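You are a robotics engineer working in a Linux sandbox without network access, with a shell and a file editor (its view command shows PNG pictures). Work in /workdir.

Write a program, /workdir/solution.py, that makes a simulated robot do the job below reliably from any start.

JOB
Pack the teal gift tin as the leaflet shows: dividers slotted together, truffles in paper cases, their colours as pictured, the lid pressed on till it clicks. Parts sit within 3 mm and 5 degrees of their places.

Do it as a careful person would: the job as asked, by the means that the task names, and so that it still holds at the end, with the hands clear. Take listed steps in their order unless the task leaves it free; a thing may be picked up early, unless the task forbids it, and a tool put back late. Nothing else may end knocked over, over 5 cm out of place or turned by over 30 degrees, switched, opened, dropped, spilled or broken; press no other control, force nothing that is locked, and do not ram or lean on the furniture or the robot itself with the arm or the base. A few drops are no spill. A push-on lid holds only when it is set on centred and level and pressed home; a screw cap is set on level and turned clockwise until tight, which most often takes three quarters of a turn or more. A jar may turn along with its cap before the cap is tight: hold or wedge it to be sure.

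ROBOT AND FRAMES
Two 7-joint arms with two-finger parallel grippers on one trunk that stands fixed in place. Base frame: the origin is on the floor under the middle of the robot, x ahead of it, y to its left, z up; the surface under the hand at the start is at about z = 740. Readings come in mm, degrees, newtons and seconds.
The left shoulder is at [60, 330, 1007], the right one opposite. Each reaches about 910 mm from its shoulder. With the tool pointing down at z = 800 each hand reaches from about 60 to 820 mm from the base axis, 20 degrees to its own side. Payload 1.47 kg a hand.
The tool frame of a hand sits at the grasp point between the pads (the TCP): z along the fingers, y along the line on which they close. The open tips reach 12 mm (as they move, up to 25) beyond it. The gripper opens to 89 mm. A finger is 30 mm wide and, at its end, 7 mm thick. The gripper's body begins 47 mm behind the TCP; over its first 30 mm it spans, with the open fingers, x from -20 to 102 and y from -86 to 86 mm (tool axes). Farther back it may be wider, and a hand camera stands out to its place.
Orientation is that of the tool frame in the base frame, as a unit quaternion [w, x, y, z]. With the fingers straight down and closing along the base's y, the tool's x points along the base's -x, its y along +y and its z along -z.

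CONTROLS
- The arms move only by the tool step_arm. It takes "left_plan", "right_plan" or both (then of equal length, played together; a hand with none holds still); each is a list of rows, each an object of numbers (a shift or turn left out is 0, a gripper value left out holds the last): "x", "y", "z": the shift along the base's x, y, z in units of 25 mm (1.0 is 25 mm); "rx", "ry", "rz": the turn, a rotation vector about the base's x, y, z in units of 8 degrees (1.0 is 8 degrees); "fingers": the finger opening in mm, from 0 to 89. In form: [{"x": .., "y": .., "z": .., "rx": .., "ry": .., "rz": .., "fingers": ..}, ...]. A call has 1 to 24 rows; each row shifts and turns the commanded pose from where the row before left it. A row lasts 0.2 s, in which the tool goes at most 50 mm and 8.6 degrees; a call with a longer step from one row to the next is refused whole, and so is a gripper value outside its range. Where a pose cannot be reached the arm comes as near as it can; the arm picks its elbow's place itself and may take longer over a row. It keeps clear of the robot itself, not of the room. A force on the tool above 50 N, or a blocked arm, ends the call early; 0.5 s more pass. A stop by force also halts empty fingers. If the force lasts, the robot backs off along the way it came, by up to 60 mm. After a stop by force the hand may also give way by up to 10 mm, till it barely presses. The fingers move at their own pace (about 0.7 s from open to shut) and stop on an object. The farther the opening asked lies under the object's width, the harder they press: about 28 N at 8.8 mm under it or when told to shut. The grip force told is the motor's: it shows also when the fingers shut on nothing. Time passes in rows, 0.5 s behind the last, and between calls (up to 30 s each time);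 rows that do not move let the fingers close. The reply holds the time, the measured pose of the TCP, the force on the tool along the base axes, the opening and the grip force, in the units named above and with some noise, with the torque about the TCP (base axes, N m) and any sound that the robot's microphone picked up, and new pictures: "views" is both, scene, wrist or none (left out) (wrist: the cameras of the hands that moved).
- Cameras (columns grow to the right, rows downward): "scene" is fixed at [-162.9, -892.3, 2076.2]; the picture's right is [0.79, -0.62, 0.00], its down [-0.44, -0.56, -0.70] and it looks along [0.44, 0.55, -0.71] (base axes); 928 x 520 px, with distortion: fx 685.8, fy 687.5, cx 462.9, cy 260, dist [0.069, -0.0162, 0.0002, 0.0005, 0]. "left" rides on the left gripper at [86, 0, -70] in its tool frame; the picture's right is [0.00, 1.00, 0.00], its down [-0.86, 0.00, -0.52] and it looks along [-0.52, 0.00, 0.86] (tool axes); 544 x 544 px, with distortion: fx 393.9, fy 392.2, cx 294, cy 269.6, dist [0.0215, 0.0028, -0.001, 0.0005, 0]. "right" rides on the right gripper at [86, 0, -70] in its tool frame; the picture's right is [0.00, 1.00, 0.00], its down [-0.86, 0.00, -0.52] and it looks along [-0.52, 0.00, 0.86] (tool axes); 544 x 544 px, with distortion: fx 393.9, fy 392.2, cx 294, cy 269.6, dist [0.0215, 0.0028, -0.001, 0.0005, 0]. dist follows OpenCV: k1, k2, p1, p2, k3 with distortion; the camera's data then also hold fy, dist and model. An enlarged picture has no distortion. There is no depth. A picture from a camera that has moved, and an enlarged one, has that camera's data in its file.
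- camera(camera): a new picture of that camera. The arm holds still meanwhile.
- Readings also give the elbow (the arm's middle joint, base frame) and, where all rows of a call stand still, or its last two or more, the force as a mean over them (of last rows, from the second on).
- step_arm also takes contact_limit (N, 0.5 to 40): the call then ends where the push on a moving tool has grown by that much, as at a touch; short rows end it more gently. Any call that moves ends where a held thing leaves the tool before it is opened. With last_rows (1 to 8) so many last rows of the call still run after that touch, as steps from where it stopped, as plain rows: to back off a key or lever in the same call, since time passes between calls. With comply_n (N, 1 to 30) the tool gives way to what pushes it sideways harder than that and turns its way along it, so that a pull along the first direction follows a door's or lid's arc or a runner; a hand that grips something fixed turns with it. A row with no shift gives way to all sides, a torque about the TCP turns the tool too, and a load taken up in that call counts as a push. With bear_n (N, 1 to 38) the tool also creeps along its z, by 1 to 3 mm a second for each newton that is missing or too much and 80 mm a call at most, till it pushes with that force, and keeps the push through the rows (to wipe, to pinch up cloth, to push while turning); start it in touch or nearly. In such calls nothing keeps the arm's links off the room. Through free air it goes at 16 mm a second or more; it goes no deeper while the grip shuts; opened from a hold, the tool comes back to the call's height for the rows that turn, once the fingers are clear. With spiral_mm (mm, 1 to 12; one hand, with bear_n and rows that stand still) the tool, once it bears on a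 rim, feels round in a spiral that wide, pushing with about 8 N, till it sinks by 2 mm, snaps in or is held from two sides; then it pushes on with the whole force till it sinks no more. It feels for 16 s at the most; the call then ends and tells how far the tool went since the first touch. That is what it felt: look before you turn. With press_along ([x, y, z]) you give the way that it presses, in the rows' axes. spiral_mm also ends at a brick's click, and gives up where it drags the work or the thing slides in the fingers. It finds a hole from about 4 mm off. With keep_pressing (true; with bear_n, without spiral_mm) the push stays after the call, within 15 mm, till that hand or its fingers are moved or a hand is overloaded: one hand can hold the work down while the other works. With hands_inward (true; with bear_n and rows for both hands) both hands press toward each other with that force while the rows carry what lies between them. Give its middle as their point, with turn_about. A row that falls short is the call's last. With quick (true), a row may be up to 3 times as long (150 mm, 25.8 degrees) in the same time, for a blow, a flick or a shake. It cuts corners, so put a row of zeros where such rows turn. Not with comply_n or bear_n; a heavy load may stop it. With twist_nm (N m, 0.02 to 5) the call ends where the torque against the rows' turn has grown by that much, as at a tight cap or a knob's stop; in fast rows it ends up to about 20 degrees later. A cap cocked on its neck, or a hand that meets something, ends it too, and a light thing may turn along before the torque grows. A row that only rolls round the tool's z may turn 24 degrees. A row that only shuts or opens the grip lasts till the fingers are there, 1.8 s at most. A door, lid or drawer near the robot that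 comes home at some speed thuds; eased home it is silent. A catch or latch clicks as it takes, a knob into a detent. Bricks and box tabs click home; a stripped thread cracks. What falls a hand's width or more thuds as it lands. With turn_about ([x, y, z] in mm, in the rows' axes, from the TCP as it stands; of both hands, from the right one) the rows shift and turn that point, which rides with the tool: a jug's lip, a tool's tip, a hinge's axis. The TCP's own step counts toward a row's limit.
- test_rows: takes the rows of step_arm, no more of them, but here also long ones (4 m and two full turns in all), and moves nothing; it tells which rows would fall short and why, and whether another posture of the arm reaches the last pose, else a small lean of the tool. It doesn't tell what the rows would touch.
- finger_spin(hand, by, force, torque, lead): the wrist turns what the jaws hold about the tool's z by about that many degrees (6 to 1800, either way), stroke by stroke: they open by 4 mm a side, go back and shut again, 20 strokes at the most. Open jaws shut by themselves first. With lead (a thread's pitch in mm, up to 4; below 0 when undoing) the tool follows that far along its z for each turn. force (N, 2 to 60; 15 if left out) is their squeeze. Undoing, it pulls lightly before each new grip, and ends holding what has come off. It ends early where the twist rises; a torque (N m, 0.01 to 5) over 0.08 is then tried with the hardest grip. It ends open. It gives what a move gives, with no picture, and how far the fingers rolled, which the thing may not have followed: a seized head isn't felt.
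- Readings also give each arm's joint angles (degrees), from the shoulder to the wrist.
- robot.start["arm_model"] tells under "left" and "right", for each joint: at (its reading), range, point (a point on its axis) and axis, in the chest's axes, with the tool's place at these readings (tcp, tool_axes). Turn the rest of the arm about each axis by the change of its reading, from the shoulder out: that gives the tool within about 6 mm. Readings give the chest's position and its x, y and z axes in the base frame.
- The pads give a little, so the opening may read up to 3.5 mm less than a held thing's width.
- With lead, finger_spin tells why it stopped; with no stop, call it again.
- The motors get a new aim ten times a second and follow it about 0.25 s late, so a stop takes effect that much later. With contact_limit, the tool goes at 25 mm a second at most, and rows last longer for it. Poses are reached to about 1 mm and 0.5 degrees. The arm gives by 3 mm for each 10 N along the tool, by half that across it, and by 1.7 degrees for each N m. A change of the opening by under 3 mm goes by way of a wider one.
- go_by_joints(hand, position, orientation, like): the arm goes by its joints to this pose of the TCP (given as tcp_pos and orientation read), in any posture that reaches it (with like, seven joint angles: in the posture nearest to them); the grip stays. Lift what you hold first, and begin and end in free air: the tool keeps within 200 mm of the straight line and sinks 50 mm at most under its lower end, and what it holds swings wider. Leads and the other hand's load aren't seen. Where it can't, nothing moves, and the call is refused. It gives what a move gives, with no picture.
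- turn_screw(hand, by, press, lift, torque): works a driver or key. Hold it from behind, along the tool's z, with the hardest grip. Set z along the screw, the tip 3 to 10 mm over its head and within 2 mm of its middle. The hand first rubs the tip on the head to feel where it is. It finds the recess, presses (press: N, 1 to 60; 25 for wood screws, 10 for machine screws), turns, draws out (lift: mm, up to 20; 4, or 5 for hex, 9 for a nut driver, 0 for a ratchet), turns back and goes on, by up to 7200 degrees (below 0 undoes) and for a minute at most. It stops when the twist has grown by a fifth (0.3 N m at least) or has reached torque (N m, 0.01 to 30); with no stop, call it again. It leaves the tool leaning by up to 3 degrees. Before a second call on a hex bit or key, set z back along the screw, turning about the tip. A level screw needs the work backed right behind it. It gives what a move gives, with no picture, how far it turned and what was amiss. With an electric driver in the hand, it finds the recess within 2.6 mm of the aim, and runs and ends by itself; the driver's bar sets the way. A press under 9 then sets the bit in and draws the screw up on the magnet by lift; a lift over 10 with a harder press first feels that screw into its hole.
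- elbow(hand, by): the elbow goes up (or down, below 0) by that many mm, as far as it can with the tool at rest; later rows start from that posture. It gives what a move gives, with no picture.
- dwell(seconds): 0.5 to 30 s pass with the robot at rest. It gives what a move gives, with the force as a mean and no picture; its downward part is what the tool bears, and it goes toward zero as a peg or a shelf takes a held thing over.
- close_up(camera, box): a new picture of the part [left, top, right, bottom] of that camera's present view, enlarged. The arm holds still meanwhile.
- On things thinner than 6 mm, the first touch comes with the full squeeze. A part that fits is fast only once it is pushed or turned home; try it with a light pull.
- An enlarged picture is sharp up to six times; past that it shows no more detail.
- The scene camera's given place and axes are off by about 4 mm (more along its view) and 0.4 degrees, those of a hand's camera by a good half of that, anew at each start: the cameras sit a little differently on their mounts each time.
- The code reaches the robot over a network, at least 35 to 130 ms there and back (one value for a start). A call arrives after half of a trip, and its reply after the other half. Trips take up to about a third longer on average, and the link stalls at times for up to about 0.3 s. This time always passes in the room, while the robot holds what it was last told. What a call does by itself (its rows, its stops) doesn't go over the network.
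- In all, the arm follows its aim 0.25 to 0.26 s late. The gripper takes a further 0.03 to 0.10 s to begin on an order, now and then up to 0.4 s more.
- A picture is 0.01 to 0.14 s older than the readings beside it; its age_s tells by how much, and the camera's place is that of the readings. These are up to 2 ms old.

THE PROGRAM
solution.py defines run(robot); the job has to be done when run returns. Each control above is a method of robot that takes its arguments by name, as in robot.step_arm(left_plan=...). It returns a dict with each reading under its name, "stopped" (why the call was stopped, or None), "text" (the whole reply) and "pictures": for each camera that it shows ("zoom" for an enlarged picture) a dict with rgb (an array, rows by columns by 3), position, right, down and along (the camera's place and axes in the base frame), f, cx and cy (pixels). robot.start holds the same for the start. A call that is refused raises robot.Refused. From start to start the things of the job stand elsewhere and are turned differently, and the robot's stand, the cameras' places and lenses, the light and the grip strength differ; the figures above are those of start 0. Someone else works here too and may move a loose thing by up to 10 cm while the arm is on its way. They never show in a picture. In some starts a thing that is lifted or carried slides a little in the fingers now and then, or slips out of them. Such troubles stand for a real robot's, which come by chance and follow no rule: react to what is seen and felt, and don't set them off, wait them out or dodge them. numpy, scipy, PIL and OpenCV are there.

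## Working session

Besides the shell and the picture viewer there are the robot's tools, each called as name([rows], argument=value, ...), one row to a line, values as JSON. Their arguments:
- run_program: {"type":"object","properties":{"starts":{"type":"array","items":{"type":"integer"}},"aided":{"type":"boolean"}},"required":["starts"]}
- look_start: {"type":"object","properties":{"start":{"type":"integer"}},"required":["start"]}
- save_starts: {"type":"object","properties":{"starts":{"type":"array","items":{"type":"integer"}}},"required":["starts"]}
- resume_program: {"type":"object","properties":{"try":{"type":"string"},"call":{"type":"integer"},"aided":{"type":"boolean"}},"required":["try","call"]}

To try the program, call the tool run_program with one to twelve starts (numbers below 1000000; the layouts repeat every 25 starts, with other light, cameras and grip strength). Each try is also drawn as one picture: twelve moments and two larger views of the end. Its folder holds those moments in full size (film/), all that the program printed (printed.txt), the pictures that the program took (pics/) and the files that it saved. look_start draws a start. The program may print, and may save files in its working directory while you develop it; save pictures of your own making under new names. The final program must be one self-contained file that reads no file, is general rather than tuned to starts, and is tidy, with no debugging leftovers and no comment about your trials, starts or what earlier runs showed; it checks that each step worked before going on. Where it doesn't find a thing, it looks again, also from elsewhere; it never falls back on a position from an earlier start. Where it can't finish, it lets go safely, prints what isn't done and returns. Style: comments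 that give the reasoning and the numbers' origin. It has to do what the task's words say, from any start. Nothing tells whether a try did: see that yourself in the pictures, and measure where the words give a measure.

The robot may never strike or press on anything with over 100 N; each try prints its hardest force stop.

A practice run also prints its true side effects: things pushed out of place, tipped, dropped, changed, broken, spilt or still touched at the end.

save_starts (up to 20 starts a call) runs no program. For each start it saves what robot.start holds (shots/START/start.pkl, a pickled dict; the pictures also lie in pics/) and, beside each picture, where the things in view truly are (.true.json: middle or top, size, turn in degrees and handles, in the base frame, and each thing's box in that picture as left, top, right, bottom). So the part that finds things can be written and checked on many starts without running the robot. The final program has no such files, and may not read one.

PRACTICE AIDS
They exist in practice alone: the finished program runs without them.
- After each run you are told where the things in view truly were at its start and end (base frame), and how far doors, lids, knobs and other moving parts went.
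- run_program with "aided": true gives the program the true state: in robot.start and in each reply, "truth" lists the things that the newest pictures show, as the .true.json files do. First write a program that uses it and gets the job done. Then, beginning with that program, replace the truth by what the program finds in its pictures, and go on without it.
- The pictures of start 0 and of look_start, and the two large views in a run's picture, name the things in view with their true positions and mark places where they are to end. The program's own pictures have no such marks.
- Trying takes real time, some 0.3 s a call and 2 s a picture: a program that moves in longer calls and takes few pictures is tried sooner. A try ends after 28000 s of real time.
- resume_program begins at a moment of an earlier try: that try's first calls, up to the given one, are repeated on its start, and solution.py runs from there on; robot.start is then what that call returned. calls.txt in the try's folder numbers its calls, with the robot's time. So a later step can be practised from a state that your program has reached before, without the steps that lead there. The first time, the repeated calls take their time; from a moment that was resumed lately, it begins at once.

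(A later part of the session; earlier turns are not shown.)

```bash
cd /workdir; cat src/a_head.py src/e_arm.py
```

```text
import numpy as np
import cv2
from scipy import ndimage, optimize
from scipy.spatial.transform import Rotation as Rot

UP = np.array([0., 0., 1.])
NATURAL = np.diag([1., -1., -1.])


class Trouble(Exception):
    """A step can't be done."""


class Lost(Trouble):
    """A part is nowhere to be seen."""


class Slip(Trouble):
    """A part has fallen out of the fingers."""


def unit(v):
    v = np.array(v, float)
    return v / np.linalg.norm(v, axis=-1, keepdims=True)


def wrap(angle, period=360.):
    return (angle + period / 2) % period - period / 2


def turn(vector):
    """Rotation matrix of a rotation vector given in degrees."""
    return Rot.from_rotvec(np.array(vector, float), degrees=True).as_matrix()


def turn_of(R):
    return Rot.from_matrix(R).as_rotvec(degrees=True)


def yawed(yaw):
    return turn([0, 0, yaw])


def heading(v):
    return np.degrees(np.arctan2(v[1], v[0]))


def tool(yaw, pitch=0., roll=0.):
    """Fingers down with the camera's side toward `yaw`; `pitch` swings the fingertips toward that side."""
    return yawed(yaw) @ turn([roll, -pitch, 0]) @ NATURAL


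def swing_between(a, b):
    """The shortest turn that takes direction a to direction b."""
    axis = np.cross(a, b)
    size = np.linalg.norm(axis)
    return np.eye(3) if size < 1e-9 else turn(axis / size * np.degrees(np.arctan2(size, np.dot(a, b))))


def split(R):
    """Undo tool(): the yaw, and the lean as a rotation vector in the yawed frame."""
    upright = swing_between(R[:, 2], -UP) @ R
    yaw = heading(upright[:, 0])
    return yaw, turn_of(yawed(-yaw) @ R @ NATURAL)


def tip_length(opening):
    """How far the fingertips reach beyond the TCP: they swing on 55 mm links."""
    return np.sqrt(55. ** 2 - ((opening - 18.) / 2) ** 2) - 30.


class Pose:
    """A body's place p and axes R in the base frame."""

    def __init__(self, p, R):
        self.p, self.R = np.array(p, float), R

    def out(self, points):
        return self.p + np.asarray(points, float) @ self.R.T

    def into(self, points):
        return (np.asarray(points, float) - self.p) @ self.R

    def __matmul__(self, other):
        return Pose(self.out(other.p), self.R @ other.R)

    def inverse(self):
        return Pose(-self.p @ self.R, self.R.T)

    def nudged(self, d):
        """Shifted by d[:3] mm along and turned by d[3:] degrees about its own axes."""
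        return self @ Pose(d[:3], turn(d[3:]))

    def shifted(self, d):
        return Pose(self.p + d, self.R)

    def gap(self, other):
        """How far another pose is off: mm and degrees."""
        return np.linalg.norm(other.p - self.p), np.linalg.norm(turn_of(other.R @ self.R.T))

    @property
    def yaw(self):
        return heading(self.R[:, 0])

    @property
    def tilt(self):
        return np.degrees(np.arccos(np.clip(self.R[2, 2], -1, 1)))


LEVEL = Pose([0, 0, 0], np.eye(3))
class Chain:
    """An arm's kinematics, from the model that the robot gives at the start."""

    def __init__(self, model, chest):
        self.at = np.array(model['at'], float)
        self.limits = np.array(model['range'], float)
        self.points = np.array(model['point'], float) + chest
        self.axes = unit(model['axis'])
        self.tcp = np.array(model['tcp'], float) + chest
        self.tool = Rot.from_matrix(np.array(model['tool_axes'], float).T).as_matrix()
        self.shoulder = self.points[0]

    def forward(self, q):
        R, t = np.eye(3), np.zeros(3)
        points, axes = [], []
        for p, a, T in zip(self.points, self.axes, turn(self.axes * (q - self.at)[:, None])):
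            points.append(R @ p + t)
            axes.append(R @ a)
            R, t = R @ T, t + R @ (p - T @ p)
        return R @ self.tcp + t, R @ self.tool, np.array(points), np.array(axes)

    def azimuth(self, p):
        return heading(p - self.shoulder)

    def solve(self, p, R):
        """Joint angles for a pose with the elbow straight up (joint 3 at zero), or None."""
        q = np.array([self.azimuth(p - 250 * R[:, 2]) * self.axes[0][2], 20, 0, 95, 0, 65, 0.])
        _, R0, _, axes = self.forward(q)
        q[6] = np.degrees(np.arctan2(np.cross(R0[:, 0], R[:, 0]) @ axes[6], R0[:, 0] @ R[:, 0]))
        free = [0, 1, 3, 4, 5, 6]
        for _ in range(25):
            p1, R1, points, axes = self.forward(q)
            error = np.r_[p - p1, 200 * np.radians(turn_of(R @ R1.T))]
            if np.linalg.norm(error) < 0.5:
                q[6] = wrap(q[6])
                return q
            J = np.vstack([np.cross(axes, p1 - points).T, 200 * axes.T])[:, free]
            step = np.degrees(np.linalg.solve(J.T @ J + 50 * np.eye(6), J.T @ error))
            q[free] += step * min(1, 20 / np.abs(step).max())
            q[3] = max(q[3], 26)            # the elbow is straight at 23 degrees
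        return None

    def ease(self, p, R):
        """Degrees to spare before a stretched elbow, a joint's stop or a wrung wrist; below 0 is out of reach."""
        q = self.solve(p, R)
        if q is None:
            return -90.
        stops = np.minimum(q - self.limits[:, 0], self.limits[:, 1] - q)
        return min(q[3] - 31, stops.min() - 8, 80 - abs(q[4]))


class Hand:
    """One arm with its camera. Rows add up on the commanded pose, so that pose is tracked here as `aim`."""

    def __init__(self, robot, name):
        self.robot, self.name = robot, name
        self.chain = Chain(robot.start['arm_model'][name], np.array(robot.start['chest position']))
        self.clicks = 0
        self.read(robot.start)
        self.aim = self.pose
        self.lens = robot.start['pictures'][name]
        self.eye = self.pose.inverse() @ camera_pose(self.lens)
        self.mount, self.balance = LEVEL, None
        self.load = None                    # where the held part came from, and the opening that lets go of it
        self.home = Pose([330, np.sign(self.chain.shoulder[1]) * 420, 980], tool(0))
        self.span = next(r for r in range(800, 0, -4) if self.chain.ease(
            np.r_[self.chain.shoulder[:2] + [r, 0], CLEAR + tip_length(0)], tool(0)) > 3)

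    def read(self, reply):
        w, x, y, z = reply[self.name + '_orientation']
        self.pose = Pose(reply[self.name + '_tcp_pos'], Rot.from_quat([x, y, z, w]).as_matrix())
        self.width = reply[self.name + '_width']
        self.joints = reply[self.name + '_joint angles']
        self.clicks += 'heard: snap' in reply.get('text', '')
        self.reply = reply

    @property
    def tips(self):
        return self.pose.out([0, 0, tip_length(self.width)])

    def reaches(self, *poses):
        return all(self.chain.ease(pose.p, pose.R) > 0 for pose in poses)

    def distance(self, p):
        return np.linalg.norm((p - self.chain.shoulder)[..., :2], axis=-1)

    def outward(self, p, yaws):
        """These yaws, first those that point most nearly away from the shoulder at p."""
        return sorted(yaws, key=lambda yaw: abs(wrap(yaw - self.chain.azimuth(p))))

    def play(self, rows, **options):
        try:
            self.read(self.robot.step_arm(**{self.name + '_plan': rows}, **options))
        except self.robot.Refused as why:
            self.aim = self.pose
            raise Trouble(f'a move was refused: {why}') from why
        return self.reply['stopped']

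    def path(self, goal, step):
        """Poses from the aim to the goal. The yaw goes the way round that keeps the wrist off its stop."""
        start = self.aim
        (yaw0, lean0), (yaw1, lean1) = split(start.R), split(goal.R)
        yaw0, yaw1 = (self.chain.azimuth(p) + wrap(yaw - self.chain.azimuth(p))
                      for p, yaw in ((start.p, yaw0), (goal.p, yaw1)))
        if start.gap(goal)[1] < 10:
            yaw1 = yaw0 + wrap(yaw1 - yaw0)
        degrees = abs(yaw1 - yaw0) + np.linalg.norm(lean1 - lean0)
        n = int(max(1, np.ceil(start.gap(goal)[0] / step), np.ceil(degrees / 8.4)))
        return [Pose(start.p + s * (goal.p - start.p),
                     yawed(yaw0 + s * (yaw1 - yaw0)) @ turn(lean0 + s * (lean1 - lean0)) @ NATURAL)
                for s in np.arange(1, n + 1) / n]

    def catch_up(self):
        """After a move: a hand that was held back goes on from where it is, and a load may have been lost."""
        mm, degrees = self.pose.gap(self.aim)
        if mm > 2.6 or degrees > 1.2:
            self.aim = self.pose
        if 'left the tool' in (self.reply['stopped'] or '') and self.load is not None:
            before = self.width             # a light grip may be taken for none, but what is held stops the fingers
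            self.check(self.grip(max(before - 4, 0)) > max(before - 2, 0.8))

    def move(self, goal, step=40., fingers=None, touch=None, give=None, bear=None):
        """Go in a straight line, `step` mm a row, or till the push grows by `touch` N. Returns why it stopped.

        With `give` the hand yields to a sideways push of that many N; with `bear` it keeps pressing down that hard.
        """
        poses = self.path(goal, step)
        options = {name: value for name, value in (('contact_limit', touch), ('comply_n', give), ('bear_n', bear)) if value}
        stopped = None
        while poses and not stopped:
            part, poses = poses[:22], poses[22:]
            start, rows = self.aim, []
            for pose in part:
                numbers = np.r_[(pose.p - self.aim.p) / 25, turn_of(pose.R @ self.aim.R.T) / 8]
                rows.append(dict(zip(('x', 'y', 'z', 'rx', 'ry', 'rz'), map(float, numbers))))
                self.aim = pose
            if fingers is not None:
                rows[0]['fingers'] = float(fingers)
            if not poses and not give:      # the arm creeps on by a millimetre, which would spoil readings and pictures
                rows += [{'z': 0.}] * 2
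            stopped = self.play(rows, **options)
            if give or bear or stopped and 'left the tool' in stopped:
                self.aim = self.pose
            elif stopped:                   # the commanded pose now lies on the line, as far along as the tool got
                way = unit(self.aim.p - start.p + 1e-9)
                self.aim = Pose(start.p + way * ((self.pose.p - start.p) @ way),
                                self.aim.R if self.pose.gap(self.aim)[1] < 1 else self.pose.R)
        self.catch_up()
        return stopped

    def shift(self, d, **options):
        return self.move(self.aim.shifted(d), **options)

    def grip(self, opening):
        self.play([{'fingers': float(opening)}] + [{'z': 0.}] * 2)      # the gripper may begin 0.4 s late
        return self.width

    def jump(self, goal):
        """Go by the joints, to the posture with the elbow straight up. Where that is refused, nothing moves."""
        x, y, z, w = map(float, Rot.from_matrix(goal.R).as_quat())
        try:
            self.read(self.robot.go_by_joints(hand=self.name, position=goal.p.tolist(), orientation=[w, x, y, z],
                                              like=self.chain.solve(goal.p, goal.R).tolist()))
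        except self.robot.Refused:
            return False
        self.aim = goal
        self.catch_up()
        return True

    def rise(self):
        """Draw the fingers back along themselves till they are over everything on the board."""
        for _ in range(3):
            if self.tips[2] < CLEAR - 3:
                self.move(raised(self.aim), step=20)

    def strays(self, goal):
        """In straight moves the elbow swings out toward the wall: bit by bit over many of them, and at once near
        the shoulder or where the hand turns while it leans far."""
        (yaw0, lean0), (yaw1, lean1) = split(self.aim.R), split(goal.R)
        if abs(wrap(yaw1 - yaw0)) > 30 and max(np.linalg.norm(lean0), np.linalg.norm(lean1)) > 33:
            return True
        return self.load is None and (abs(self.joints[2]) > 25 or min(self.distance(self.aim.p), self.distance(goal.p)) < 330)

    def leap(self, goal):
        """Go by the joints to 50 mm over the height of travel, as the hand may sink that much on the way."""
        high = raised(goal, CLEAR + 50)
        nearer = high.shifted(40 * unit((self.chain.shoulder - high.p) * [1, 1, 0]))
        for via in filter(self.reaches, (high, nearer, Pose(nearer.p, tool(split(goal.R)[0])))):
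            if self.tips[2] < CLEAR + 45:
                self.move(raised(self.aim, CLEAR + 50))
            if self.jump(via):
                break

    def travel(self, goal, fingers=None):
        """Go through free air in a straight line; by the joints where that would stray or has fallen short."""
        self.rise()
        by_joints = self.strays(goal)
        for _ in range(3):
            if by_joints:
                self.leap(goal)
            stopped = self.move(goal, fingers=fingers)
            if self.pose.gap(goal)[0] < 3 and self.pose.gap(goal)[1] < 2:
                return
            if stopped and 'left the tool' not in stopped:
                break
            by_joints = not stopped
        raise Trouble(f'the {self.name} hand did not get to {goal.p.round()}')

    def park(self):
        if self.pose.gap(self.home)[0] > 10:
            self.travel(self.home)

    def settle(self, p, within=0.4):
        """The joints stick and then jump by about a millimetre: nudge till the reading is near p sideways."""
        for _ in range(6):
            error = p - self.pose.p
            if np.linalg.norm(error[:2]) <= within and abs(error[2]) < 1.2:
                break
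            self.shift(np.clip(error * [0.8, 0.8, 0.6], -2, 2))

    def approach(self, goal, exact_from=None, touch=2.5, beyond=0.):
        """Feel the way to the goal, getting exactly in line `exact_from` mm over it. Returns the mm still missing."""
        if exact_from is None:
            self.move(goal.shifted(-beyond * UP), step=5, touch=touch)
        elif not self.move(goal.shifted(exact_from * UP), step=5, touch=touch):
            self.settle(goal.p + exact_from * UP)
            self.shift((goal.p[2] - beyond - self.pose.p[2]) * UP, step=3, touch=touch)
        return self.pose.p[2] - goal.p[2]

    def lift(self, release):
        """Take up what the fingers have got hold of."""
        self.load = (self.aim, release)
        self.shift(10 * UP, step=5)
        self.rise()

    def check(self, holding):
        if not holding:
            self.load = None
            self.grip(0)
            raise Slip('it slipped out of the fingers')

    def release(self, opening=None):
        """Let go, and draw the fingers straight up out of the tin."""
        opening, self.load = self.load[1] if opening is None else opening, None
        self.grip(opening)
        self.shift(20 * UP, step=10)

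    def put_back(self):
        if self.load is not None:
            self.travel(raised(self.load[0]))
            self.approach(self.load[0])
            self.release()
        self.rise()

    def vantage(self, target, distance, yaw, slant=0.):
        """The pose that looks at a target from `slant` degrees off the vertical, on the side toward `yaw`."""
        R = tool(yaw, CAMERA_SLANT - slant)
        return Pose(target - R @ self.eye.out([0, 0, distance]), R)

    def look(self, target=None, radius=None):
        """An enlarged picture, which has no distortion, of all within `radius` mm of the target, or of everything."""
        size = self.lens['rgb'].shape[0]
        box = [0, 0, size, size]
        if target is not None:
            X = (self.pose @ self.eye).into(target)
            half = int(np.clip(self.lens['f'] * radius / max(X[2], 1), size / 12, size / 2))
            middle = [self.lens['cx'], self.lens['cy']] + self.lens['f'] * X[:2] / max(X[2], 1)
            u, v = map(int, np.clip(middle, half, size - half))
            box = [u - half, v - half, u + half, v + half]
        picture = self.robot.close_up(camera=self.name, box=box)['pictures']['zoom']
        if self.balance is None:
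            self.balance = white_balance(picture)
        return View(picture, self.mount, self.pose, self.width, self.balance)

    def look_down(self, target, distance, radius, aside=0., slant=0):
        """Look from straight above, or at a slant from the robot's side; more so where the arm doesn't reach."""
        for slant in range(-slant, -49, -12):
            for yaw in self.chain.azimuth(target) + np.array([1, -1, 0.5, -0.5]) * aside:
                pose = self.vantage(target, distance, yaw, slant)
                if self.reaches(pose):
                    self.travel(pose, fingers=89)
                    return self.look(target, radius)
        raise Trouble(f'the {self.name} hand cannot get a view of {target.round()}')


def at_tips(point, R, opening=0.):
    """The hand's pose with the middle between its fingertips at a point."""
    return Pose(point - R[:, 2] * tip_length(opening), R)


def pitched(hand, point, opening, yaws):
    """A grasp at a point, at the first of these yaws that the arm reaches, with the fingers as upright as can be."""
    outward = hand.chain.azimuth(point)
    for yaw in yaws:
        for pitch in range(0, 42, 3):
            grasp = at_tips(point, tool(outward, pitch) @ turn([0, 0, outward - yaw]), opening)
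            if hand.reaches(grasp, raised(grasp), grasp.shifted(20 * UP)):
                return grasp
    raise Trouble('it is out of reach')


def raised(pose, height=CLEAR):
    """The same pose, drawn back along the fingers to the height at which things are carried."""
    low = height - pose.out([0, 0, tip_length(0)])[2]
    return pose.shifted(pose.R[:, 2] * max(low, 0) / min(pose.R[2, 2], -0.5))
```

```bash
cd /workdir; cat src/f_table.py src/h_cases.py
```

```text
# The tin's six cells lie on a 52 mm grid. Seen from above with the tin's length from left to right, the leaflet
# shows pistachio, coconut, dark in the far row and the reverse in the near one: the same from either side.
CELLS = [(np.array([x, y, TIN_FLOOR]), kind) for y, kinds in ((26.2, ('pistachio', 'coconut', 'dark')),
                                                              (-26.2, ('dark', 'coconut', 'pistachio')))
         for x, kind in zip((-52.2, 0, 52.2), kinds)]
MIDDLES = np.array([cell for cell, _ in CELLS])


class Table:
    """The two hands, what they have seen of the table, and the tin on it."""

    def __init__(self, robot):
        self.hands = self.left, self.right = Hand(robot, 'left'), Hand(robot, 'right')
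        self.busy = self.left
        self.tin = self.board = None
        self.views, self.surveys, self.leads = [], 0, {}
        self.truffles_begun = False
        for hand in self.hands:
            hand.jump(hand.home)

    def other(self, hand):
        return self.right if hand is self.left else self.left

    def use(self, hand):
        """Make room for a hand by parking the other one."""
        self.other(hand).park()
        self.busy = hand
        return hand

    def nearest(self, p):
        return sorted(self.hands, key=lambda hand: hand.distance(p))

    def survey(self):
        """Look the whole table over from 430 mm up, each time from other places.

        A view spans 590 mm, but only the 200 mm between the fingers reach the near edge, hence the close spacing.
        """
        x, aside = ((620, 0), (540, -60), (650, 25))[self.surveys % 3]
        self.surveys += 1
        self.views, self.leads = [], {}
        for hand, ys in ((self.right, (-75, -240)), (self.left, (90, 255, 400))):
            for y in ys:
                self.use(hand).travel(hand.vantage(np.array([x, y + aside, BOARD]), 430, 0), fingers=89)
                self.views.append(hand.look())

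    def off_tin(self, p):
        """How far points are outside the tin; below 0 they are inside."""
        beyond = np.abs(self.tin.into(p)[..., :2]) - [81, 55]
        return np.linalg.norm(np.maximum(beyond, 0), axis=-1) + np.minimum(beyond.max(-1), 0)

    def carry_round(self, hand, cell, R):
        """Go round the tin, 30 mm off its walls, to a cell's side, so that a part that slips won't fall into another."""
        (x, y, _), side = self.tin.into(hand.tips), 85 * np.sign(cell[1])
        end = np.copysign(111, x + cell[0])
        corners = [] if y / side > 0.8 else [(end, side)] if abs(x) > 100 else [(end, -side), (end, side)]
        for point in corners + [(cell[0], side)]:
            pose = raised(Pose(self.tin.out([*point, 0]), R))
            if hand.reaches(pose):
                hand.travel(pose)

    def inside(self, p):
        """How far points are inside the board's edge."""
        return (BOARD_HALF - np.abs(p[..., :2] - self.board)).min(-1)

    def ground(self, p):
        return BOARD if self.inside(p) > 0 else COUNTER

    def on_leaflet(self, p):
        return p[0] > self.board[0] + BOARD_HALF[0]

    def within_bounds(self, p):
        """The counter is free in front of the board and to its right. Walls stand some 180 mm behind it and to its
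        left, from which the hand has to keep 130 mm."""
        return np.all((-BOARD_HALF - [230, 200] < p[:2] - self.board) & (p[:2] - self.board < BOARD_HALF + 50))

    def spotted(self, spot):
        """What `spot` finds outside the tin in the survey's pictures, as (score, place, ...), best first."""
        return distinct([find for view in self.views for find in spot(view, view.camera.p, 260)
                         if self.off_tin(find[1]) > 0 and self.within_bounds(find[1])], 25)

    def find(self, name, spot, examine, keep=False):
        """Follow up the survey's leads till one bears a close look; survey anew when they run out."""
        for fresh in range(3):
            if fresh:
                self.survey()
            if name not in self.leads:
                self.leads[name] = self.spotted(spot)
            leads = self.leads[name]
            while leads:
                lead = leads.pop(0)
                found = examine(lead[1])
                if found is not None:
                    leads[:0] = [lead] * keep
                    return found
        raise Lost(f'no {name} is to be seen')

    def find_tin(self):
        """Look round about where the tin was, then over the whole table."""
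        for fresh in range(4):
            if fresh or self.tin is None:
                self.survey()
                self.tin = max((find for view in self.views for find in tins(view)), key=lambda find: find[0])[1]
            hand = self.use(self.nearest(self.tin.p)[0])
            pose, share = spot_tin(hand.look_down(self.tin.p + TIN_RIM * UP, 330, 210), self.tin.p, 110)
            if share > 0.6:
                self.tin = pose
                return
        raise Trouble('the tin is not to be seen')

    def track_tin(self, view):
        """Update the tin's place from a picture; False if it isn't where it was."""
        pose, share = fit([view], tin_outline, self.tin, [2, 2, 0, 0, 0, 1.5], [4, 2, 1.2])
        if share > 0.55:
            self.tin = pose
        return share > 0.55

    def follow_tin(self, hand):
        """Look for the tin from where the hand hovers. True if it has stayed put, else find it for the next try."""
        view, before = hand.look(), self.tin
        if not self.track_tin(view):
            self.tin, share = spot_tin(view, before.p, 110)
            if share < 0.6:
                hand.shift(100 * UP)
                self.tin, share = spot_tin(hand.look(), before.p, 110)
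            if share < 0.6:
                self.tin = before
                raise Trouble('the tin has gone from under the hand')
        return before.gap(self.tin)[0] < 6 and before.gap(self.tin)[1] < 4, view

    def inspect(self):
        """A picture of the tin from straight above, where no wall hides any of the cells."""
        for _ in range(3):
            view = self.use(self.busy).look_down(self.tin.p + 25 * UP, 250, 112)
            if self.track_tin(view):
                return view
            self.find_tin()
        raise Trouble('the tin cannot be measured')

    def calibrate(self, hand):
        """The camera sits a few mm off its told place. Views from all round the tin agree only for its true place."""
        for enough in (0.85, 0.75, 0.6):
            self.use(hand)
            target, views = self.tin.p + 25 * UP, []
            for aside, distance, slant in ((-135, 210, 31), (-90, 260, 0), (-45, 190, 31), (0, 260, 0), (45, 230, 45),
                                           (90, 260, 0), (135, 190, 31)):
                pose = hand.vantage(target, distance, hand.chain.azimuth(target) + aside, slant)
                if hand.reaches(pose):
                    hand.travel(pose, fingers=89)
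                    views.append(hand.look(target, 125))
            pose, share = fit(views, lambda eye: tin_outline(eye, empty=True), self.tin, [9, 9, 0.2, 0.4, 0.4, 5],
                              [7, 4, 2, 1.2, 1.2], mount_slack=[4, 4, 7, 0.5, 0.5, 0.5])
            if share > enough and len(views) > 3:
                self.tin, hand.mount = pose, views[0].told.inverse() @ views[0].camera
                return
            self.find_tin()
        raise Trouble(f'the {hand.name} camera cannot be calibrated')

    def chart(self):
        """Note from the survey where the board lies, and tell how far points on it are from anything but the tin."""
        step, points = 4., grid([620, 80, BOARD], 600, 4.)
        seen, bare = np.zeros((2,) + points.shape[:2], bool)
        for view in self.views:
            visible = view.sees(points)
            for height in (0, TIN_RIM / 2, TIN_RIM):
                visible &= self.off_tin(points + (view.camera.p - points) * height / (view.camera.p[2] - BOARD)) > 8
            seen |= visible
            bare |= visible & (view.at(wood, points) > 0.5)
        # A sheen on the counter may pass for wood here and there, so the board is fitted as a whole.
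        cover = ndimage.uniform_filter(2. * bare - seen, (2 * BOARD_HALF[::-1] / step + 1).astype(int), mode='constant')
        self.board = points[np.unravel_index(cover.argmax(), cover.shape)][:2]
        taken = ndimage.binary_opening(seen & ~ndimage.binary_opening(bare) & (self.inside(points) > 8), np.ones((2, 2)))
        for _, p in self.spotted(spot_cases):
            taken |= np.linalg.norm(points - p, axis=-1) < CASE_RIM + 3
        for _, _, lid in self.spotted(lids)[:1]:
            taken |= np.all(np.abs(lid.into(points)[..., :2]) < [86, 60], axis=-1)
        room = ndimage.distance_transform_edt(~taken) * step
        return lambda p: ndimage.map_coordinates(room, np.atleast_2d(p - points[0, 0]).T[1::-1] / step, order=1)

    def free_spot(self, hand, near):
        """A bare place on the board, within easy reach of a hand, to set something down."""
        room = self.chart()
        points = grid([600, 80, BOARD], 400, 8.).reshape(-1, 3)
        space = np.minimum(room(points), self.off_tin(points))
        merit = (np.minimum(space, 60) + 2 * np.minimum(self.inside(points), 30) - np.maximum(hand.distance(points) - 540, 0) / 4
                 - np.linalg.norm(points - near, axis=1) / 30)
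        return points[merit.argmax()]

    def suits(self, hand, tin, margin=0.):
        """The tin must stand on the board, as it tilts where it overhangs, with every cell within the hand's reach."""
        return (hand.distance(tin.out(MIDDLES)).max() < hand.span - margin
                and self.inside(tin.out(MIDDLES * [1.35, 1.7, 0])).min() > margin)

    def station(self, hand):
        """See that the tin stands where this hand can work in it."""
        for _ in range(3):
            if self.suits(hand, self.tin):
                break
            self.survey()
            plan = self.plan_tin(hand, self.chart())
            if plan is None:
                break
            try:
                self.move_tin(*plan)
            except Trouble as trouble:
                print('Moving the tin:', trouble)
                self.busy.grip(16)
            self.find_tin()
        return self.use(hand)

    def plan_tin(self, hand, room):
        """The nearest place that suits, and how high to lift the tin: clear of the board's edge, or over the cases."""
        body = np.vstack([rectangle(81 * s, 55 * s, 0, spacing=8.)[:, :3] for s in (1, 0.7, 0.4)])
        moves = [(x, y, yaw) for x in range(-160, 161, 8) for y in range(-200, 201, 8) for yaw in range(-90, 91, 10)]
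        least, over = min(room(self.tin.out(body)).min() - 2, 6), None
        for x, y, yaw in sorted(moves, key=lambda move: np.hypot(*move[:2]) + 1.5 * abs(move[2])):
            def place(share):
                return Pose(self.tin.p + share * np.array([x, y, 0]), yawed(share * yaw) @ self.tin.R)
            goal = place(1)
            if self.suits(hand, goal, 10) and room(goal.out(body)).min() > 10:
                if all(room(place(share).out(body)).min() > least for share in np.arange(0.05, 1, 0.05)):
                    return goal, 10.
                over = over or (goal, 30.)
        return over

    def move_tin(self, goal, lift):
        """Pinch the middle of a long wall, which no divider meets."""
        holds = [at_tips(np.array([0, side * 53.5, TIN_RIM - 10]), tool(yaw)) for side in (1, -1) for yaw in (0, 180)]
        ease, hand, hold = max(((min(hand.chain.ease(pose.p, pose.R) for pose in (raised(self.tin @ hold), raised(goal @ hold))),
                                 hand, hold) for hand in self.hands for hold in holds), key=lambda option: option[0])
        if ease < 0:
            raise Trouble('no wall is within reach')
        self.use(hand).travel(raised(self.tin @ hold), fingers=22)
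        if hand.approach(self.tin @ hold) > 4 or not 1 < hand.grip(0) < 6:
            raise Trouble('the fingers missed the wall')
        hand.shift(lift * UP, step=5)
        hand.move((goal @ hold).shifted(lift * UP), step=5, touch=6)
        hand.shift(-(lift + 2) * UP, step=3, touch=2.5)
        hand.grip(14)
        self.tin = goal


def lids(view, near, half):
    pose, share = spot_lid(view, near, BOARD, half - 60)
    frame = pose.out(rectangle(*FRAME[:2], LID_TOP)[:, :3])
    score = share * view.sees(frame).mean()
    return [(score, pose.p, pose)] if score > 0.15 else []


def tins(view):
    pose, share = spot_tin(view, view.camera.p, 180)
    return [(share * view.sees(pose.out(rectangle(79.5, 53.5, TIN_RIM)[:, :3])).mean(), pose)]
def upright_tool(hand, table, p, pitch=0.):
    """Tool axes in line with the tin, so that the fingers clear a cell's sides, most outward first."""
    return [tool(yaw, pitch) for yaw in hand.outward(p, table.tin.yaw + np.arange(0, 360, 90))]


class Case:
    """A step: a paper case goes into a cell. There is no room round it, so the fingers spread inside it."""

    DEPTH = 15.5                            # fingertips over its foot; at 13 mm even shut fingers may wedge in the cone
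    SPREAD = 14.                            # they meet the wall at an opening of about 8 mm, and then flex
    DROP = 3.5                              # let go on the floor, a case is dragged along by one finger in its pleats

    def __init__(self, table, name, cell):
        self.table, self.name, self.cell = table, name, cell
        self.case, self.limit, self.filling = None, 1.4, None

    @property
    def seat(self):
        return self.table.tin.out(self.cell)

    def done(self, view):
        seat, self.case = self.seat, None
        self.filling = spot_filling(view, seat) if self.table.truffles_begun else None
        if self.filling:
            return True
        if view.at(brown, seat + circle(17, 12)[:, :3]).mean() > 0.3:
            self.case, _ = fit_case([view], seat + CASE_HEIGHT / 2 * UP, seat[2:])
        if self.case is not None and self.case.tilt < 1 and np.linalg.norm((self.case.p - seat)[:2]) < self.limit:
            self.limit = max(self.limit, 2.1)
            return True
        return False

    def work(self):
        if self.case is None:
            self.put(self.take())
        elif self.case.tilt < 1:
            self.centre(self.table.station(self.table.busy))
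        else:
            raise Trouble('a case lies tipped in its cell')

    def examine(self, p):
        """One picture settles an upright case; for a tipped one a second is taken from the side."""
        table = self.table
        hand = table.station(table.left if table.left.distance(p) < table.left.span else table.nearest(p)[0])
        hover = raised(at_tips(p, upright_tool(hand, table, p)[0]))
        if hand.reaches(hover):
            hand.travel(hover, fingers=0)
            views = [hand.look(p, 55)]
        else:
            views = [hand.look_down(p, 230, 55)]
        for _, middle in spot_cases(views[0], p, 20)[:1]:
            case, share = fit_case(views, middle)
            if case.tilt > 1 or share < 0.7:
                views.append(hand.look_down(middle, 230, 45, aside=50))
                case, share = fit_case(views, middle)
            if share > 0.5:
                return hand, case

    def take(self):
        for _ in range(4):
            hand, case = self.table.find('paper case', spot_cases, self.examine)
            grasp = at_tips(case.p + self.DEPTH * UP, upright_tool(hand, self.table, case.p)[0])
            if case.tilt < 1 and hand.reaches(grasp, raised(grasp)):
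                self.spread(hand, grasp)
                hand.lift(0)
                return hand
            self.fetch(hand, case)
        raise Trouble('the case will not stand up')

    def spread(self, hand, grasp):
        hand.travel(raised(grasp), fingers=0)
        if hand.approach(grasp, CASE_HEIGHT - self.DEPTH + 3, touch=2) > 2.5:
            raise Trouble('the fingers met the rim')
        hand.grip(self.SPREAD)

    def fetch(self, hand, case):
        """Take a far or tipped case by its rim from outside and stand it on the board.

        The hand pitches about the line between the pads: from 55 degrees with the camera on top to -15, where
        the camera nears the table. A case left within 45 degrees of upright falls on its foot.
        """
        axis, rim = case.R[:, 2], case.out([0, 0, CASE_HEIGHT - 1])
        lying = 25 < case.tilt < 155
        floor = self.table.ground(rim)
        options = []
        for yaw in (heading(-axis), heading(axis)) if lying else (hand.chain.azimuth(rim),):
            lean = np.degrees(np.arctan2(axis @ yawed(yaw)[:, 0], axis[2])) if case.tilt < 155 else -180
            for pitch in range(0, 56, 5):
                R, after = tool(yaw, pitch), np.clip(pitch + lean, -15, 55)
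                tips = rim + 7 * R[:, 2]
                tips[2] = max(tips[2], floor + 2 + 16 * np.sin(np.radians(pitch)))
                grasp = at_tips(tips, R, 40)
                if hand.reaches(grasp, raised(grasp), grasp.shifted(25 * UP)):
                    options.append((abs(lean - after + pitch) + 0.6 * pitch, grasp, yaw, after))
        if not options:
            raise Trouble('a case is out of reach')
        _, grasp, yaw, after = min(options, key=lambda option: option[0])
        spot = self.table.free_spot(hand, rim)
        hand.travel(raised(grasp), fingers=56)
        if hand.approach(grasp, 22, touch=2) > 6:
            raise Trouble('the fingers did not get round the case')
        next((opening for opening in (38, 35, 32, 29) if hand.grip(opening) > opening + 0.8), None)
        held = hand.pose.inverse() @ case
        hand.lift(54)
        down = Pose([0, 0, 0], tool(hand.chain.azimuth(spot), after))
        outline = (down @ held).out(np.vstack([circle(CASE_FOOT), circle(CASE_RIM, CASE_HEIGHT)])[:, :3])
        down = down.shifted(spot - np.r_[outline.mean(0)[:2], outline[:, 2].min() - 1])
        hand.travel(raised(down))
        hand.approach(down, touch=1.5)
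        hand.release()
        self.table.leads.setdefault('paper case', []).insert(0, (1., spot + 10 * UP))

    def put(self, hand):
        self.table.carry_round(hand, self.cell, upright_tool(hand, self.table, self.seat)[0])
        for _ in range(4):
            R = upright_tool(hand, self.table, self.seat)[0]
            hand.travel(raised(at_tips(self.seat, R)))
            if self.table.follow_tin(hand)[0]:
                R = upright_tool(hand, self.table, self.seat)[0]
                if hand.approach(at_tips(self.seat + (self.DEPTH + self.DROP) * UP, R), 5, touch=2) < 4:
                    hand.release()
                    return
        raise Trouble('the case will not go in')

    def centre(self, hand):
        self.limit += 0.3
        off = self.case.p - self.seat
        R = upright_tool(hand, self.table, self.seat)[0]
        hand.travel(raised(at_tips(self.seat + off, R)), fingers=0)
        if self.table.follow_tin(hand)[0]:
            self.spread(hand, at_tips(self.seat + off + self.DEPTH * UP, R))
            hand.shift(self.DROP * UP)
            hand.approach(at_tips(self.seat + (self.DEPTH + self.DROP) * UP, R), 0, touch=2)
            hand.release(0)
```

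```bash
cd /workdir; cat src/d_things.py
```

```text
# Heights in the base frame and the parts' sizes (mm), measured with the hand cameras and by touch.
COUNTER, BOARD, DISH = 739.5, 753.5, 759.
BOARD_HALF = np.array([180., 420.])         # the board lies square to the robot
TIN_FLOOR, TIN_RIM = 6., 45.                # over the tin's foot
CARD_HEIGHT, CARD_THICK = 26., 1.8
LONG, SHORT = 155., 103.
CASE_FOOT, CASE_FLOOR, CASE_RIM = 13.5, 14.2, 20.7      # radii
CASE_HEIGHT = 19.
TRUFFLE, TRUFFLE_STANDS = 16.2, 15.3        # its radius, and its middle over its flat foot
TRUFFLE_SEAT = 16.7                         # its middle over the foot of its case
LID_TOP, KNOB_TOP = 12.5, 34.               # over the edge of the lid's skirt
LID_SEAT = 33.5                             # that edge over the tin's foot, when the lid is home

# Fingertips travel at this height: a part hangs up to 24 mm under them, and the tin is the tallest thing.
CLEAR = BOARD + TIN_RIM + 36
CAMERA_SLANT = 31.2                         # degrees between a hand camera's view and the fingers

# Each camera is balanced so that the board has this colour; the dish and the counter are then grey.
WOOD = np.array([179., 147., 105.])


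def ramp(value, zero, one):
    return np.clip((value - zero) / (one - zero), 0, 1)


def plum(r, g, b):
    """Free of light and shade: cases 0.15, grey 0, wood -0.14, card and gold -0.21 or less, pistachio -0.7."""
    return np.log(r * b / g ** 2)


def green_lead(r, g, b):
    return g - r


def cocoa(r, g, b):
    return plum(r + 12, g + 12, b + 12) + 0.25 * np.log((r + 12) / (g + 12)) - 0.06 * np.log(g + 25)


def gilt(r, g, b):
    return np.log(g) - 2 * plum(r + 15, g + 15, b + 15)


def colour(r, g, b):
    return np.dstack([np.log(g + 25), 2.5 * np.log((r + 25) / (g + 25)), 2.5 * np.log((b + 25) / (g + 25))])


def light(r, g, b):
    return np.log(g + 15)


def shade(r, g, b):
    return -light(r, g, b)


def nutty(r, g, b):
    return -plum(r + 12, g + 12, b + 12)


def teal(r, g, b):
    return ramp(np.log(g / r), 0.16, 0.32) * (b > 0.65 * g)


def brown(r, g, b):
    """Cases, dark truffles and the holder, also where they mirror a lamp."""
    reddish = np.maximum(ramp(np.log(r / g), 0.05, 0.12), ramp(plum(r, g, b), 0.03, 0.08))
    return ramp(plum(r, g, b), -0.08, -0.02) * reddish * ramp(g, 135, 105)


def wood(r, g, b):
    return ramp(np.log(r / g), 0.05, 0.09) * ramp(np.log(r / b), 0.12, 0.2) * ramp(g, 60, 80) * (1 - brown(r, g, b))


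def ground(r, g, b):
    """The board or the grey counter; the dish and the leaflet's paper are brighter."""
    return np.maximum(wood(r, g, b), ramp(np.abs(np.log(r / b)) + np.abs(np.log(r / g)), 0.25, 0.15) * ramp(g, 175, 150))


def card(r, g, b):
    return ramp(np.log(r / g), 0.17, 0.14) * ramp(np.log(r / g), -0.03, 0.02) * ramp(plum(r, g, b), -0.15, -0.19)


def white_balance(picture):
    pixels = picture['rgb'][::4, ::4].reshape(-1, 3) + 1.
    r, g, b = pixels.T
    wooden = (r > 1.1 * g) & (g > 1.25 * b) & (g > np.median(g))
    if wooden.mean() < 0.02:
        raise Trouble('the board is not in view')
    return WOOD / np.median(pixels[wooden], 0)


def level(view, kind, near, z, half, step, unseen=0.):
    """A signal as it would lie on a level square at height z, and that square's points."""
    points = grid([near[0], near[1], z], half, step)
    return np.where(view.sees(points), view.at(kind, points), unseen), points


def edge_map(view, points, seen=True):
    """A function that tells how plainly an edge lies across a direction at each point of a grid, from -1 to 1."""
    image, seen = view.at(colour, points), view.sees(points) & seen
    dy, dx = (ndimage.gaussian_filter(image, (0.8, 0.8, 0), order=order) for order in ((1, 0, 0), (0, 1, 0)))

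    def across(way):
        change, rest = (np.linalg.norm(c * dx + s * dy, axis=-1) for c, s in (way[:2], (-way[1], way[0])))
        return np.tanh((change - rest) / 0.025) * seen
    return across


def ridges(view, near, z, half, step):
    """Thin bright yellowish lines: the cards' top edges and the lid's gold frame."""
    points = grid([near[0], near[1], z], half, step)
    size = 2 * int(3.5 / step) + 1
    image = cv2.morphologyEx(view.at(gilt, points), cv2.MORPH_TOPHAT, np.ones((size, size), np.uint8))
    return np.where(view.sees(points), ramp(image, 0.04, 0.2), 0.3), points


# The tin. Its frame lies under the middle of its foot, with x along its length.

def tin_outline(eye, empty=False):
    """The rim is a 3 mm bead. Its outer side shows, but where the teal wall lies behind that, its inner side."""
    rim = rectangle(79.5, 53.5, TIN_RIM - 1.5, corner=8)
    beyond = np.sum((eye - rim[:, :3]) * rim[:, 6:9], 1)
    rim = np.vstack([rim[beyond < 0], inward(rim[beyond > 30])])
    side = unit(np.cross(rim[:, 3:6], rim[:, :3] - eye))
    rim[:, :3] += 1.5 * side * np.sign(np.sum(side * rim[:, 6:9], 1))[:, None]
    if empty:
        floor = rectangle(75.5, 49.5, TIN_FLOOR, corner=8)
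        rim = np.vstack([rim, inward(floor[np.sum((eye - floor[:, :3]) * floor[:, 6:9], 1) < -25])])
    return [(rim, green_lead, 12)]


def spot_tin(view, near, half):
    image, points = level(view, teal, near, BOARD + TIN_RIM, half + 90, 2., unseen=0.3)
    marks = [(rectangle(79, 53, 0), 1), (rectangle(86, 60, 0), -0.5), (rectangle(97, 71, 0), -0.25),
             (rectangle(40, 14, 0), -0.25)]
    _, pose = search(image - 0.3, points, marks, range(-90, 90, 3), half)
    # Till it is calibrated a camera may be 7 mm off along its view, so the height is left free in the fit.
    pose, share = fit([view], tin_outline, Pose(pose.p - TIN_RIM * UP, pose.R), [9, 9, 7, 0, 0, 5], [6, 3, 1.5])
    return pose.shifted((BOARD - pose.p[2]) * UP), share


# The dividers. A card's frame lies in its middle, with x along its length and z toward its top edge.

def top_edge(length):
    strip = rectangle(length / 2 - 2, CARD_THICK / 2 + 0.25, CARD_HEIGHT / 2, spacing=1.)     # blur widens it
    return lambda eye: [(strip, gilt, 0.05)]


def spot_holder(view, near, half):
    """The dividers' holder is a dark block of 68 by 96 by 12 mm; the cards run along its x."""
    image, points = level(view, brown, near, BOARD + 12, half + 60, 2., unseen=0.3)
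    marks = [(rectangle(30, 44, 0), 0.5), (rectangle(20, 22, 0), 0.5), (rectangle(42, 56, 0), -1)]
    return search(image - 0.3, points, marks, range(-90, 90, 3), half)


def spot_standing(view, near, length, half, yaws):
    """A card that stands with its middle about `near`."""
    image, points = ridges(view, near, near[2] + CARD_HEIGHT / 2, half + length / 2 + 12, 0.8)
    line = segment([-length / 2, 0, 0], [length / 2, 0, 0], UP, 0.8)
    past = np.vstack([segment([s * (length / 2 + 1), 0, 0], [s * (length / 2 + 10), 0, 0], UP, 0.8) for s in (1, -1)])
    score, pose = search(image, points, [(line, 1), (past, -0.3)], yaws, half)
    pose, share = fit([view], top_edge(length), Pose(pose.p - CARD_HEIGHT / 2 * UP, pose.R), [0.5, 2, 0, 0, 0, 2], [1.5, 2])
    return pose, min(score, 2 * share)      # a card that leans shows its face as well, which spoils the fit


def card_face(length):
    """The long edges, ends and slots of a card's face, in a frame with y toward its top edge.

    Slots are 2.5 mm wide: two run down from the long card's top edge, one up from the short card's bottom edge.
    """
    x, y = length / 2, CARD_HEIGHT / 2
    slots, way = ((-26, 26), 1) if length == LONG else ((0,), -1)
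    return [np.vstack(parts) for parts in (
        [segment([3 - x, s * y, 0], [x - 3, s * y, 0], [0, s, 0], 1.) for s in (1, -1)],
        [segment([s * x, 3 - y, 0], [s * x, y - 3, 0], [s, 0, 0], 0.8) for s in (1, -1)],
        [segment([at + s * 1.25, way, 0], [at + s * 1.25, way * 10, 0], [-s, 0, 0], 0.8) for at in slots for s in (1, -1)])]


def spot_face(view, expected, length, half, turns, hidden=None):
    """A card that may be `half` mm off and turned by one of `turns` in the plane where it is expected."""
    face = Pose([0, np.sign(expected.into(view.camera.p)[1]) * CARD_THICK / 2, 0], turn([90, 0, 0]))
    plane, points, parts = expected @ face, grid([0, 0, 0], length / 2 + half + 5, 0.8), card_face(length)
    edges = edge_map(view, plane.out(points), True if hidden is None else ~hidden(plane.out(points)))
    _, found = search(edges, points, list(zip(parts, (0.5, 0.3, 0.2))), turns, half)
    samples = np.vstack(parts)
    if hidden is not None:
        samples = samples[~hidden((plane @ found).out(samples[:, :3]))]
    pose, share = fit([view], lambda eye: [(samples, colour, 0.05)], plane @ found, [1.5, 1.5, 0, 0, 0, 1.5], [1., 1.])
    return pose @ face.inverse(), share


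def spot_lying(view, near, half):
    """Where cards may lie: patches of their colour that are wider than a standing card looks."""
    image, points = level(view, card, near, BOARD + 8, half, 2.)
    return peaks(cv2.GaussianBlur(cv2.erode(image, np.ones((6, 6), np.uint8)), (0, 0), 10), points, 0.1, 40)


def fit_fallen(views, middle, length):
    """A card that has fallen: flat, on the holder, or propped up by an end or an edge. Its slots tell its top."""
    edges, ends, slots = card_face(length)
    image, points = level(views[0], card, middle, BOARD + 8, length / 2 + 70, 1.5)
    marks = [(rectangle(length / 2 - 4, y, 0), 0.5) for y in (3, 8)] + [(rectangle(length / 2 + 5, 18, 0), -0.5)]
    _, flat = search(image, points, marks, range(-90, 90, 3), 50)
    face, share = LEVEL, 0.
    for lean in ([0, 0, 0], [0, 25, 0], [0, -25, 0], [50, 0, 0], [-50, 0, 0]):
        for z in (BOARD - 6, BOARD + 6, BOARD + 20):
            start = Pose(views[0].on_level(views[0].project(flat.p), z)[0], flat.R @ turn(lean))
            found = fit(views, lambda eye: [(np.vstack([edges, ends, ends]), gilt, 0.05)], start, [8, 8, 8, 15, 15, 5], [8, 5, 3, 1.5])
            if found[1] > share + 0.02:
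                face, share = found

    def slotted(way):
        inside, beside = (views[0].at(colour, way.out(slots[:, :3] + side * slots[:, 6:9])) for side in (1.25, -3))
        return np.linalg.norm(inside - beside, axis=1).mean()
    face = max(face, face.nudged([0, 0, 0, 0, 0, 180]), key=slotted)
    if face.tilt < 5:
        face.R = yawed(face.yaw)
    return face.nudged([0, 0, -CARD_THICK / 2, -90, 0, 0]), share


def spot_held(view, expected, length, holder):
    """A card that another hand pinches. It can only have slid and turned in the plane between the pads."""
    def hidden(points):
        return (np.abs(holder.into(points)[..., 0]) < 19) & (holder.into(points)[..., 2] < tip_length(0) + 5)
    return spot_face(view, expected, length, 20, np.arange(-30, 30.1, 1.), hidden)


# The paper cases. A case's frame lies under the middle of its foot, with z toward its mouth.

def case_outline(eye):
    foot, rim = circle(CASE_FOOT), circle(CASE_RIM, CASE_HEIGHT)
    wall = unit(rim[:, :3] - foot[:, :3])
    normal = np.cross(foot[:, 3:6], wall)
    facing = np.sum(normal * (eye - foot[:, :3]), 1)
    parts = [rim[(facing > 0) != (eye[2] > CASE_HEIGHT)], foot[(facing > 0) != (eye[2] < 0)]]
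    for i in np.flatnonzero(facing * np.roll(facing, 1) < 0):
        i -= abs(facing[i - 1]) < abs(facing[i])
        parts.append(segment(foot[i, :3], rim[i, :3], normal[i]))
    samples = np.vstack(parts)
    samples[:, 6:9] = samples[:, :3] - CASE_HEIGHT / 2 * UP
    # Through the mouth the floor shows as a pale disc. Its edge is crisp, whereas the pleated rim is a zigzag.
    disc = circle(CASE_FLOOR, 1.)
    at_mouth = disc[:, :3] + (eye - disc[:, :3]) * CASE_HEIGHT / max(eye[2], 1e-3)
    disc = disc[np.linalg.norm(at_mouth[:, :2], axis=1) < CASE_RIM - 2.5]
    return [(samples, cocoa, 0.03)] + [(disc, colour, 0.08)] * (len(disc) > 0)


def spot_cases(view, near, half):
    image, points = level(view, brown, near, BOARD + 10, half + 30, 2.)
    score = match(image, 2., [(circle(5), 0.3), (circle(11), 0.4), (circle(15), 0.3), (circle(28), -1)])
    clear = match(level(view, ground, near, BOARD, half + 30, 2., unseen=1.)[0], 2., [(circle(28), 1)])
    return peaks(cv2.GaussianBlur(score * ramp(clear, 0.15, 0.6), (0, 0), 1), points, 0.4, 16)


def fit_case(views, middle, grounds=(BOARD, COUNTER)):
    """Try the case upright, then mouth down and lying every way round; a lying case's middle is 16 mm up."""
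    standing = [(tilt, 0, ground + CASE_HEIGHT / 2) for tilt in (0, 180) for ground in grounds]
    lying = [(tilt, yaw, np.mean(grounds) + 16) for tilt in (40, 72) for yaw in range(0, 360, 45)]
    best = (LEVEL, 0.)
    for ways, loose in ((standing, 0), (lying, 1)):
        for tilt, yaw, z in ways:
            R = yawed(yaw) @ turn([0, tilt, 0])
            p = views[0].on_level(views[0].project(middle), z)[0] - R[:, 2] * CASE_HEIGHT / 2
            slack = [5, 5, 5 * loose, 20 * loose, 20 * loose, 0]
            pose, share = fit(views, case_outline, Pose(p, R), slack, [7, 4, 3])
            if share > best[1] + 0.05 * (tilt > 0) and (pose.tilt > 25 or not loose):
                best = (pose, share)
        if best[1] > 0.8 and best[0].tilt < 1:
            break
    return best


# The truffles are balls with a flat foot; a truffle's frame lies in its middle.

def truffle_outline(eye):
    ring, R = circle(TRUFFLE, TRUFFLE ** 2 / np.linalg.norm(eye)), swing_between(UP, unit(eye))
    return [((ring.reshape(-1, 3) @ R.T).reshape(-1, 9), colour, 0.05)]


def flavour(view, p):
    """What the ball at p is, from its colour. Beside a glare on the dish a coconut truffle dims from 200 to 110."""
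    r, g, b = np.median(view.sample(view.rgb, view.project(p + np.vstack([circle(4), circle(9)])[:, :3])), 0)
    if plum(r, g, b) < -0.42 and g > 0.94 * r:
        return 'pistachio'
    if g < 100 and plum(r, g, b) > -0.06 and r > 1.12 * g:
        return 'dark'
    return 'coconut' if g > 80 and b > 0.7 * r and r < 1.15 * g else None


def roundness(view, near, radius, half, step):
    """How plainly a level circle shows round each point within `half` mm, and those points."""
    points, rim = grid(near, half + radius + 4, step), int((radius + 4) / step)
    score = match(edge_map(view, points), step, [(sample[None], 1 / 24) for sample in circle(radius, n=24)])
    return score[rim:-rim, rim:-rim], points[rim:-rim, rim:-rim]


def spot_truffles(view, near, half):
    """A coconut truffle hardly differs from the dish in colour, so all are sought by their round edges."""
    return [(mark, p, flavour(view, p)) for mark, p in peaks(*roundness(view, near, TRUFFLE, half, 1.5), 0.6, 18)]


def best_ring(view, kind, near, radius, half):
    """The middle of the level circle across which a signal drops best all round."""
    points, around = grid(near, half, 0.4).reshape(-1, 1, 3), circle(1, n=72)[:, :3]
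    drop = view.at(kind, points + (radius - 0.9) * around) - view.at(kind, points + (radius + 0.9) * around)
    return points[np.tanh(drop / 0.12).mean(1).argmax(), 0]


def spot_filling(view, floor):
    """The flavour of the truffle in a cell, its middle and the middle of its case's rim; None without a truffle.

    An empty case is as round and brown as a dark truffle, but shows the disc of its floor without a break.
    """
    rim = best_ring(view, cocoa, floor + CASE_HEIGHT * UP, CASE_RIM + 0.6, 7.2)
    middle, foot = rim + (TRUFFLE_SEAT - CASE_HEIGHT) * UP, rim + (1 - CASE_HEIGHT) * UP
    ball, disc = (roundness(view, p, radius, 3, 0.6)[0].max() for p, radius in ((middle, TRUFFLE), (foot, CASE_FLOOR)))
    kind = flavour(view, middle)
    if kind and ball > 0.62 and disc < 0.97:    # a truffle has 1.5 mm of play in its case
        return kind, best_ring(view, {'dark': shade, 'coconut': light, 'pistachio': nutty}[kind], middle, TRUFFLE - 0.3, 1.6), rim


# The lid is clear, and shows by the gold frame on its top. Its frame lies under the middle of its skirt.

FRAME = [73.8, 47.8, 1.6]


def lid_outline(eye):
    x, y, half_width = FRAME
    return [(np.vstack([rectangle(x + half_width, y + half_width, LID_TOP, corner=6),
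                        inward(rectangle(x - half_width, y - half_width, LID_TOP, corner=3))]), gilt, 0.05)]


def spot_lid(view, near, z, half):
    image, points = ridges(view, near, z + LID_TOP, half + 90, 1.5)
    marks = [(rectangle(*FRAME[:2], 0), 1), (rectangle(FRAME[0] + 6, FRAME[1] + 6, 0), -0.5)]
    _, pose = search(image, points, marks, range(-90, 90, 2), half)
    return fit([view], lid_outline, Pose(pose.p - LID_TOP * UP, pose.R), [4, 4, 0, 0, 0, 3], [3, 1.5])
```

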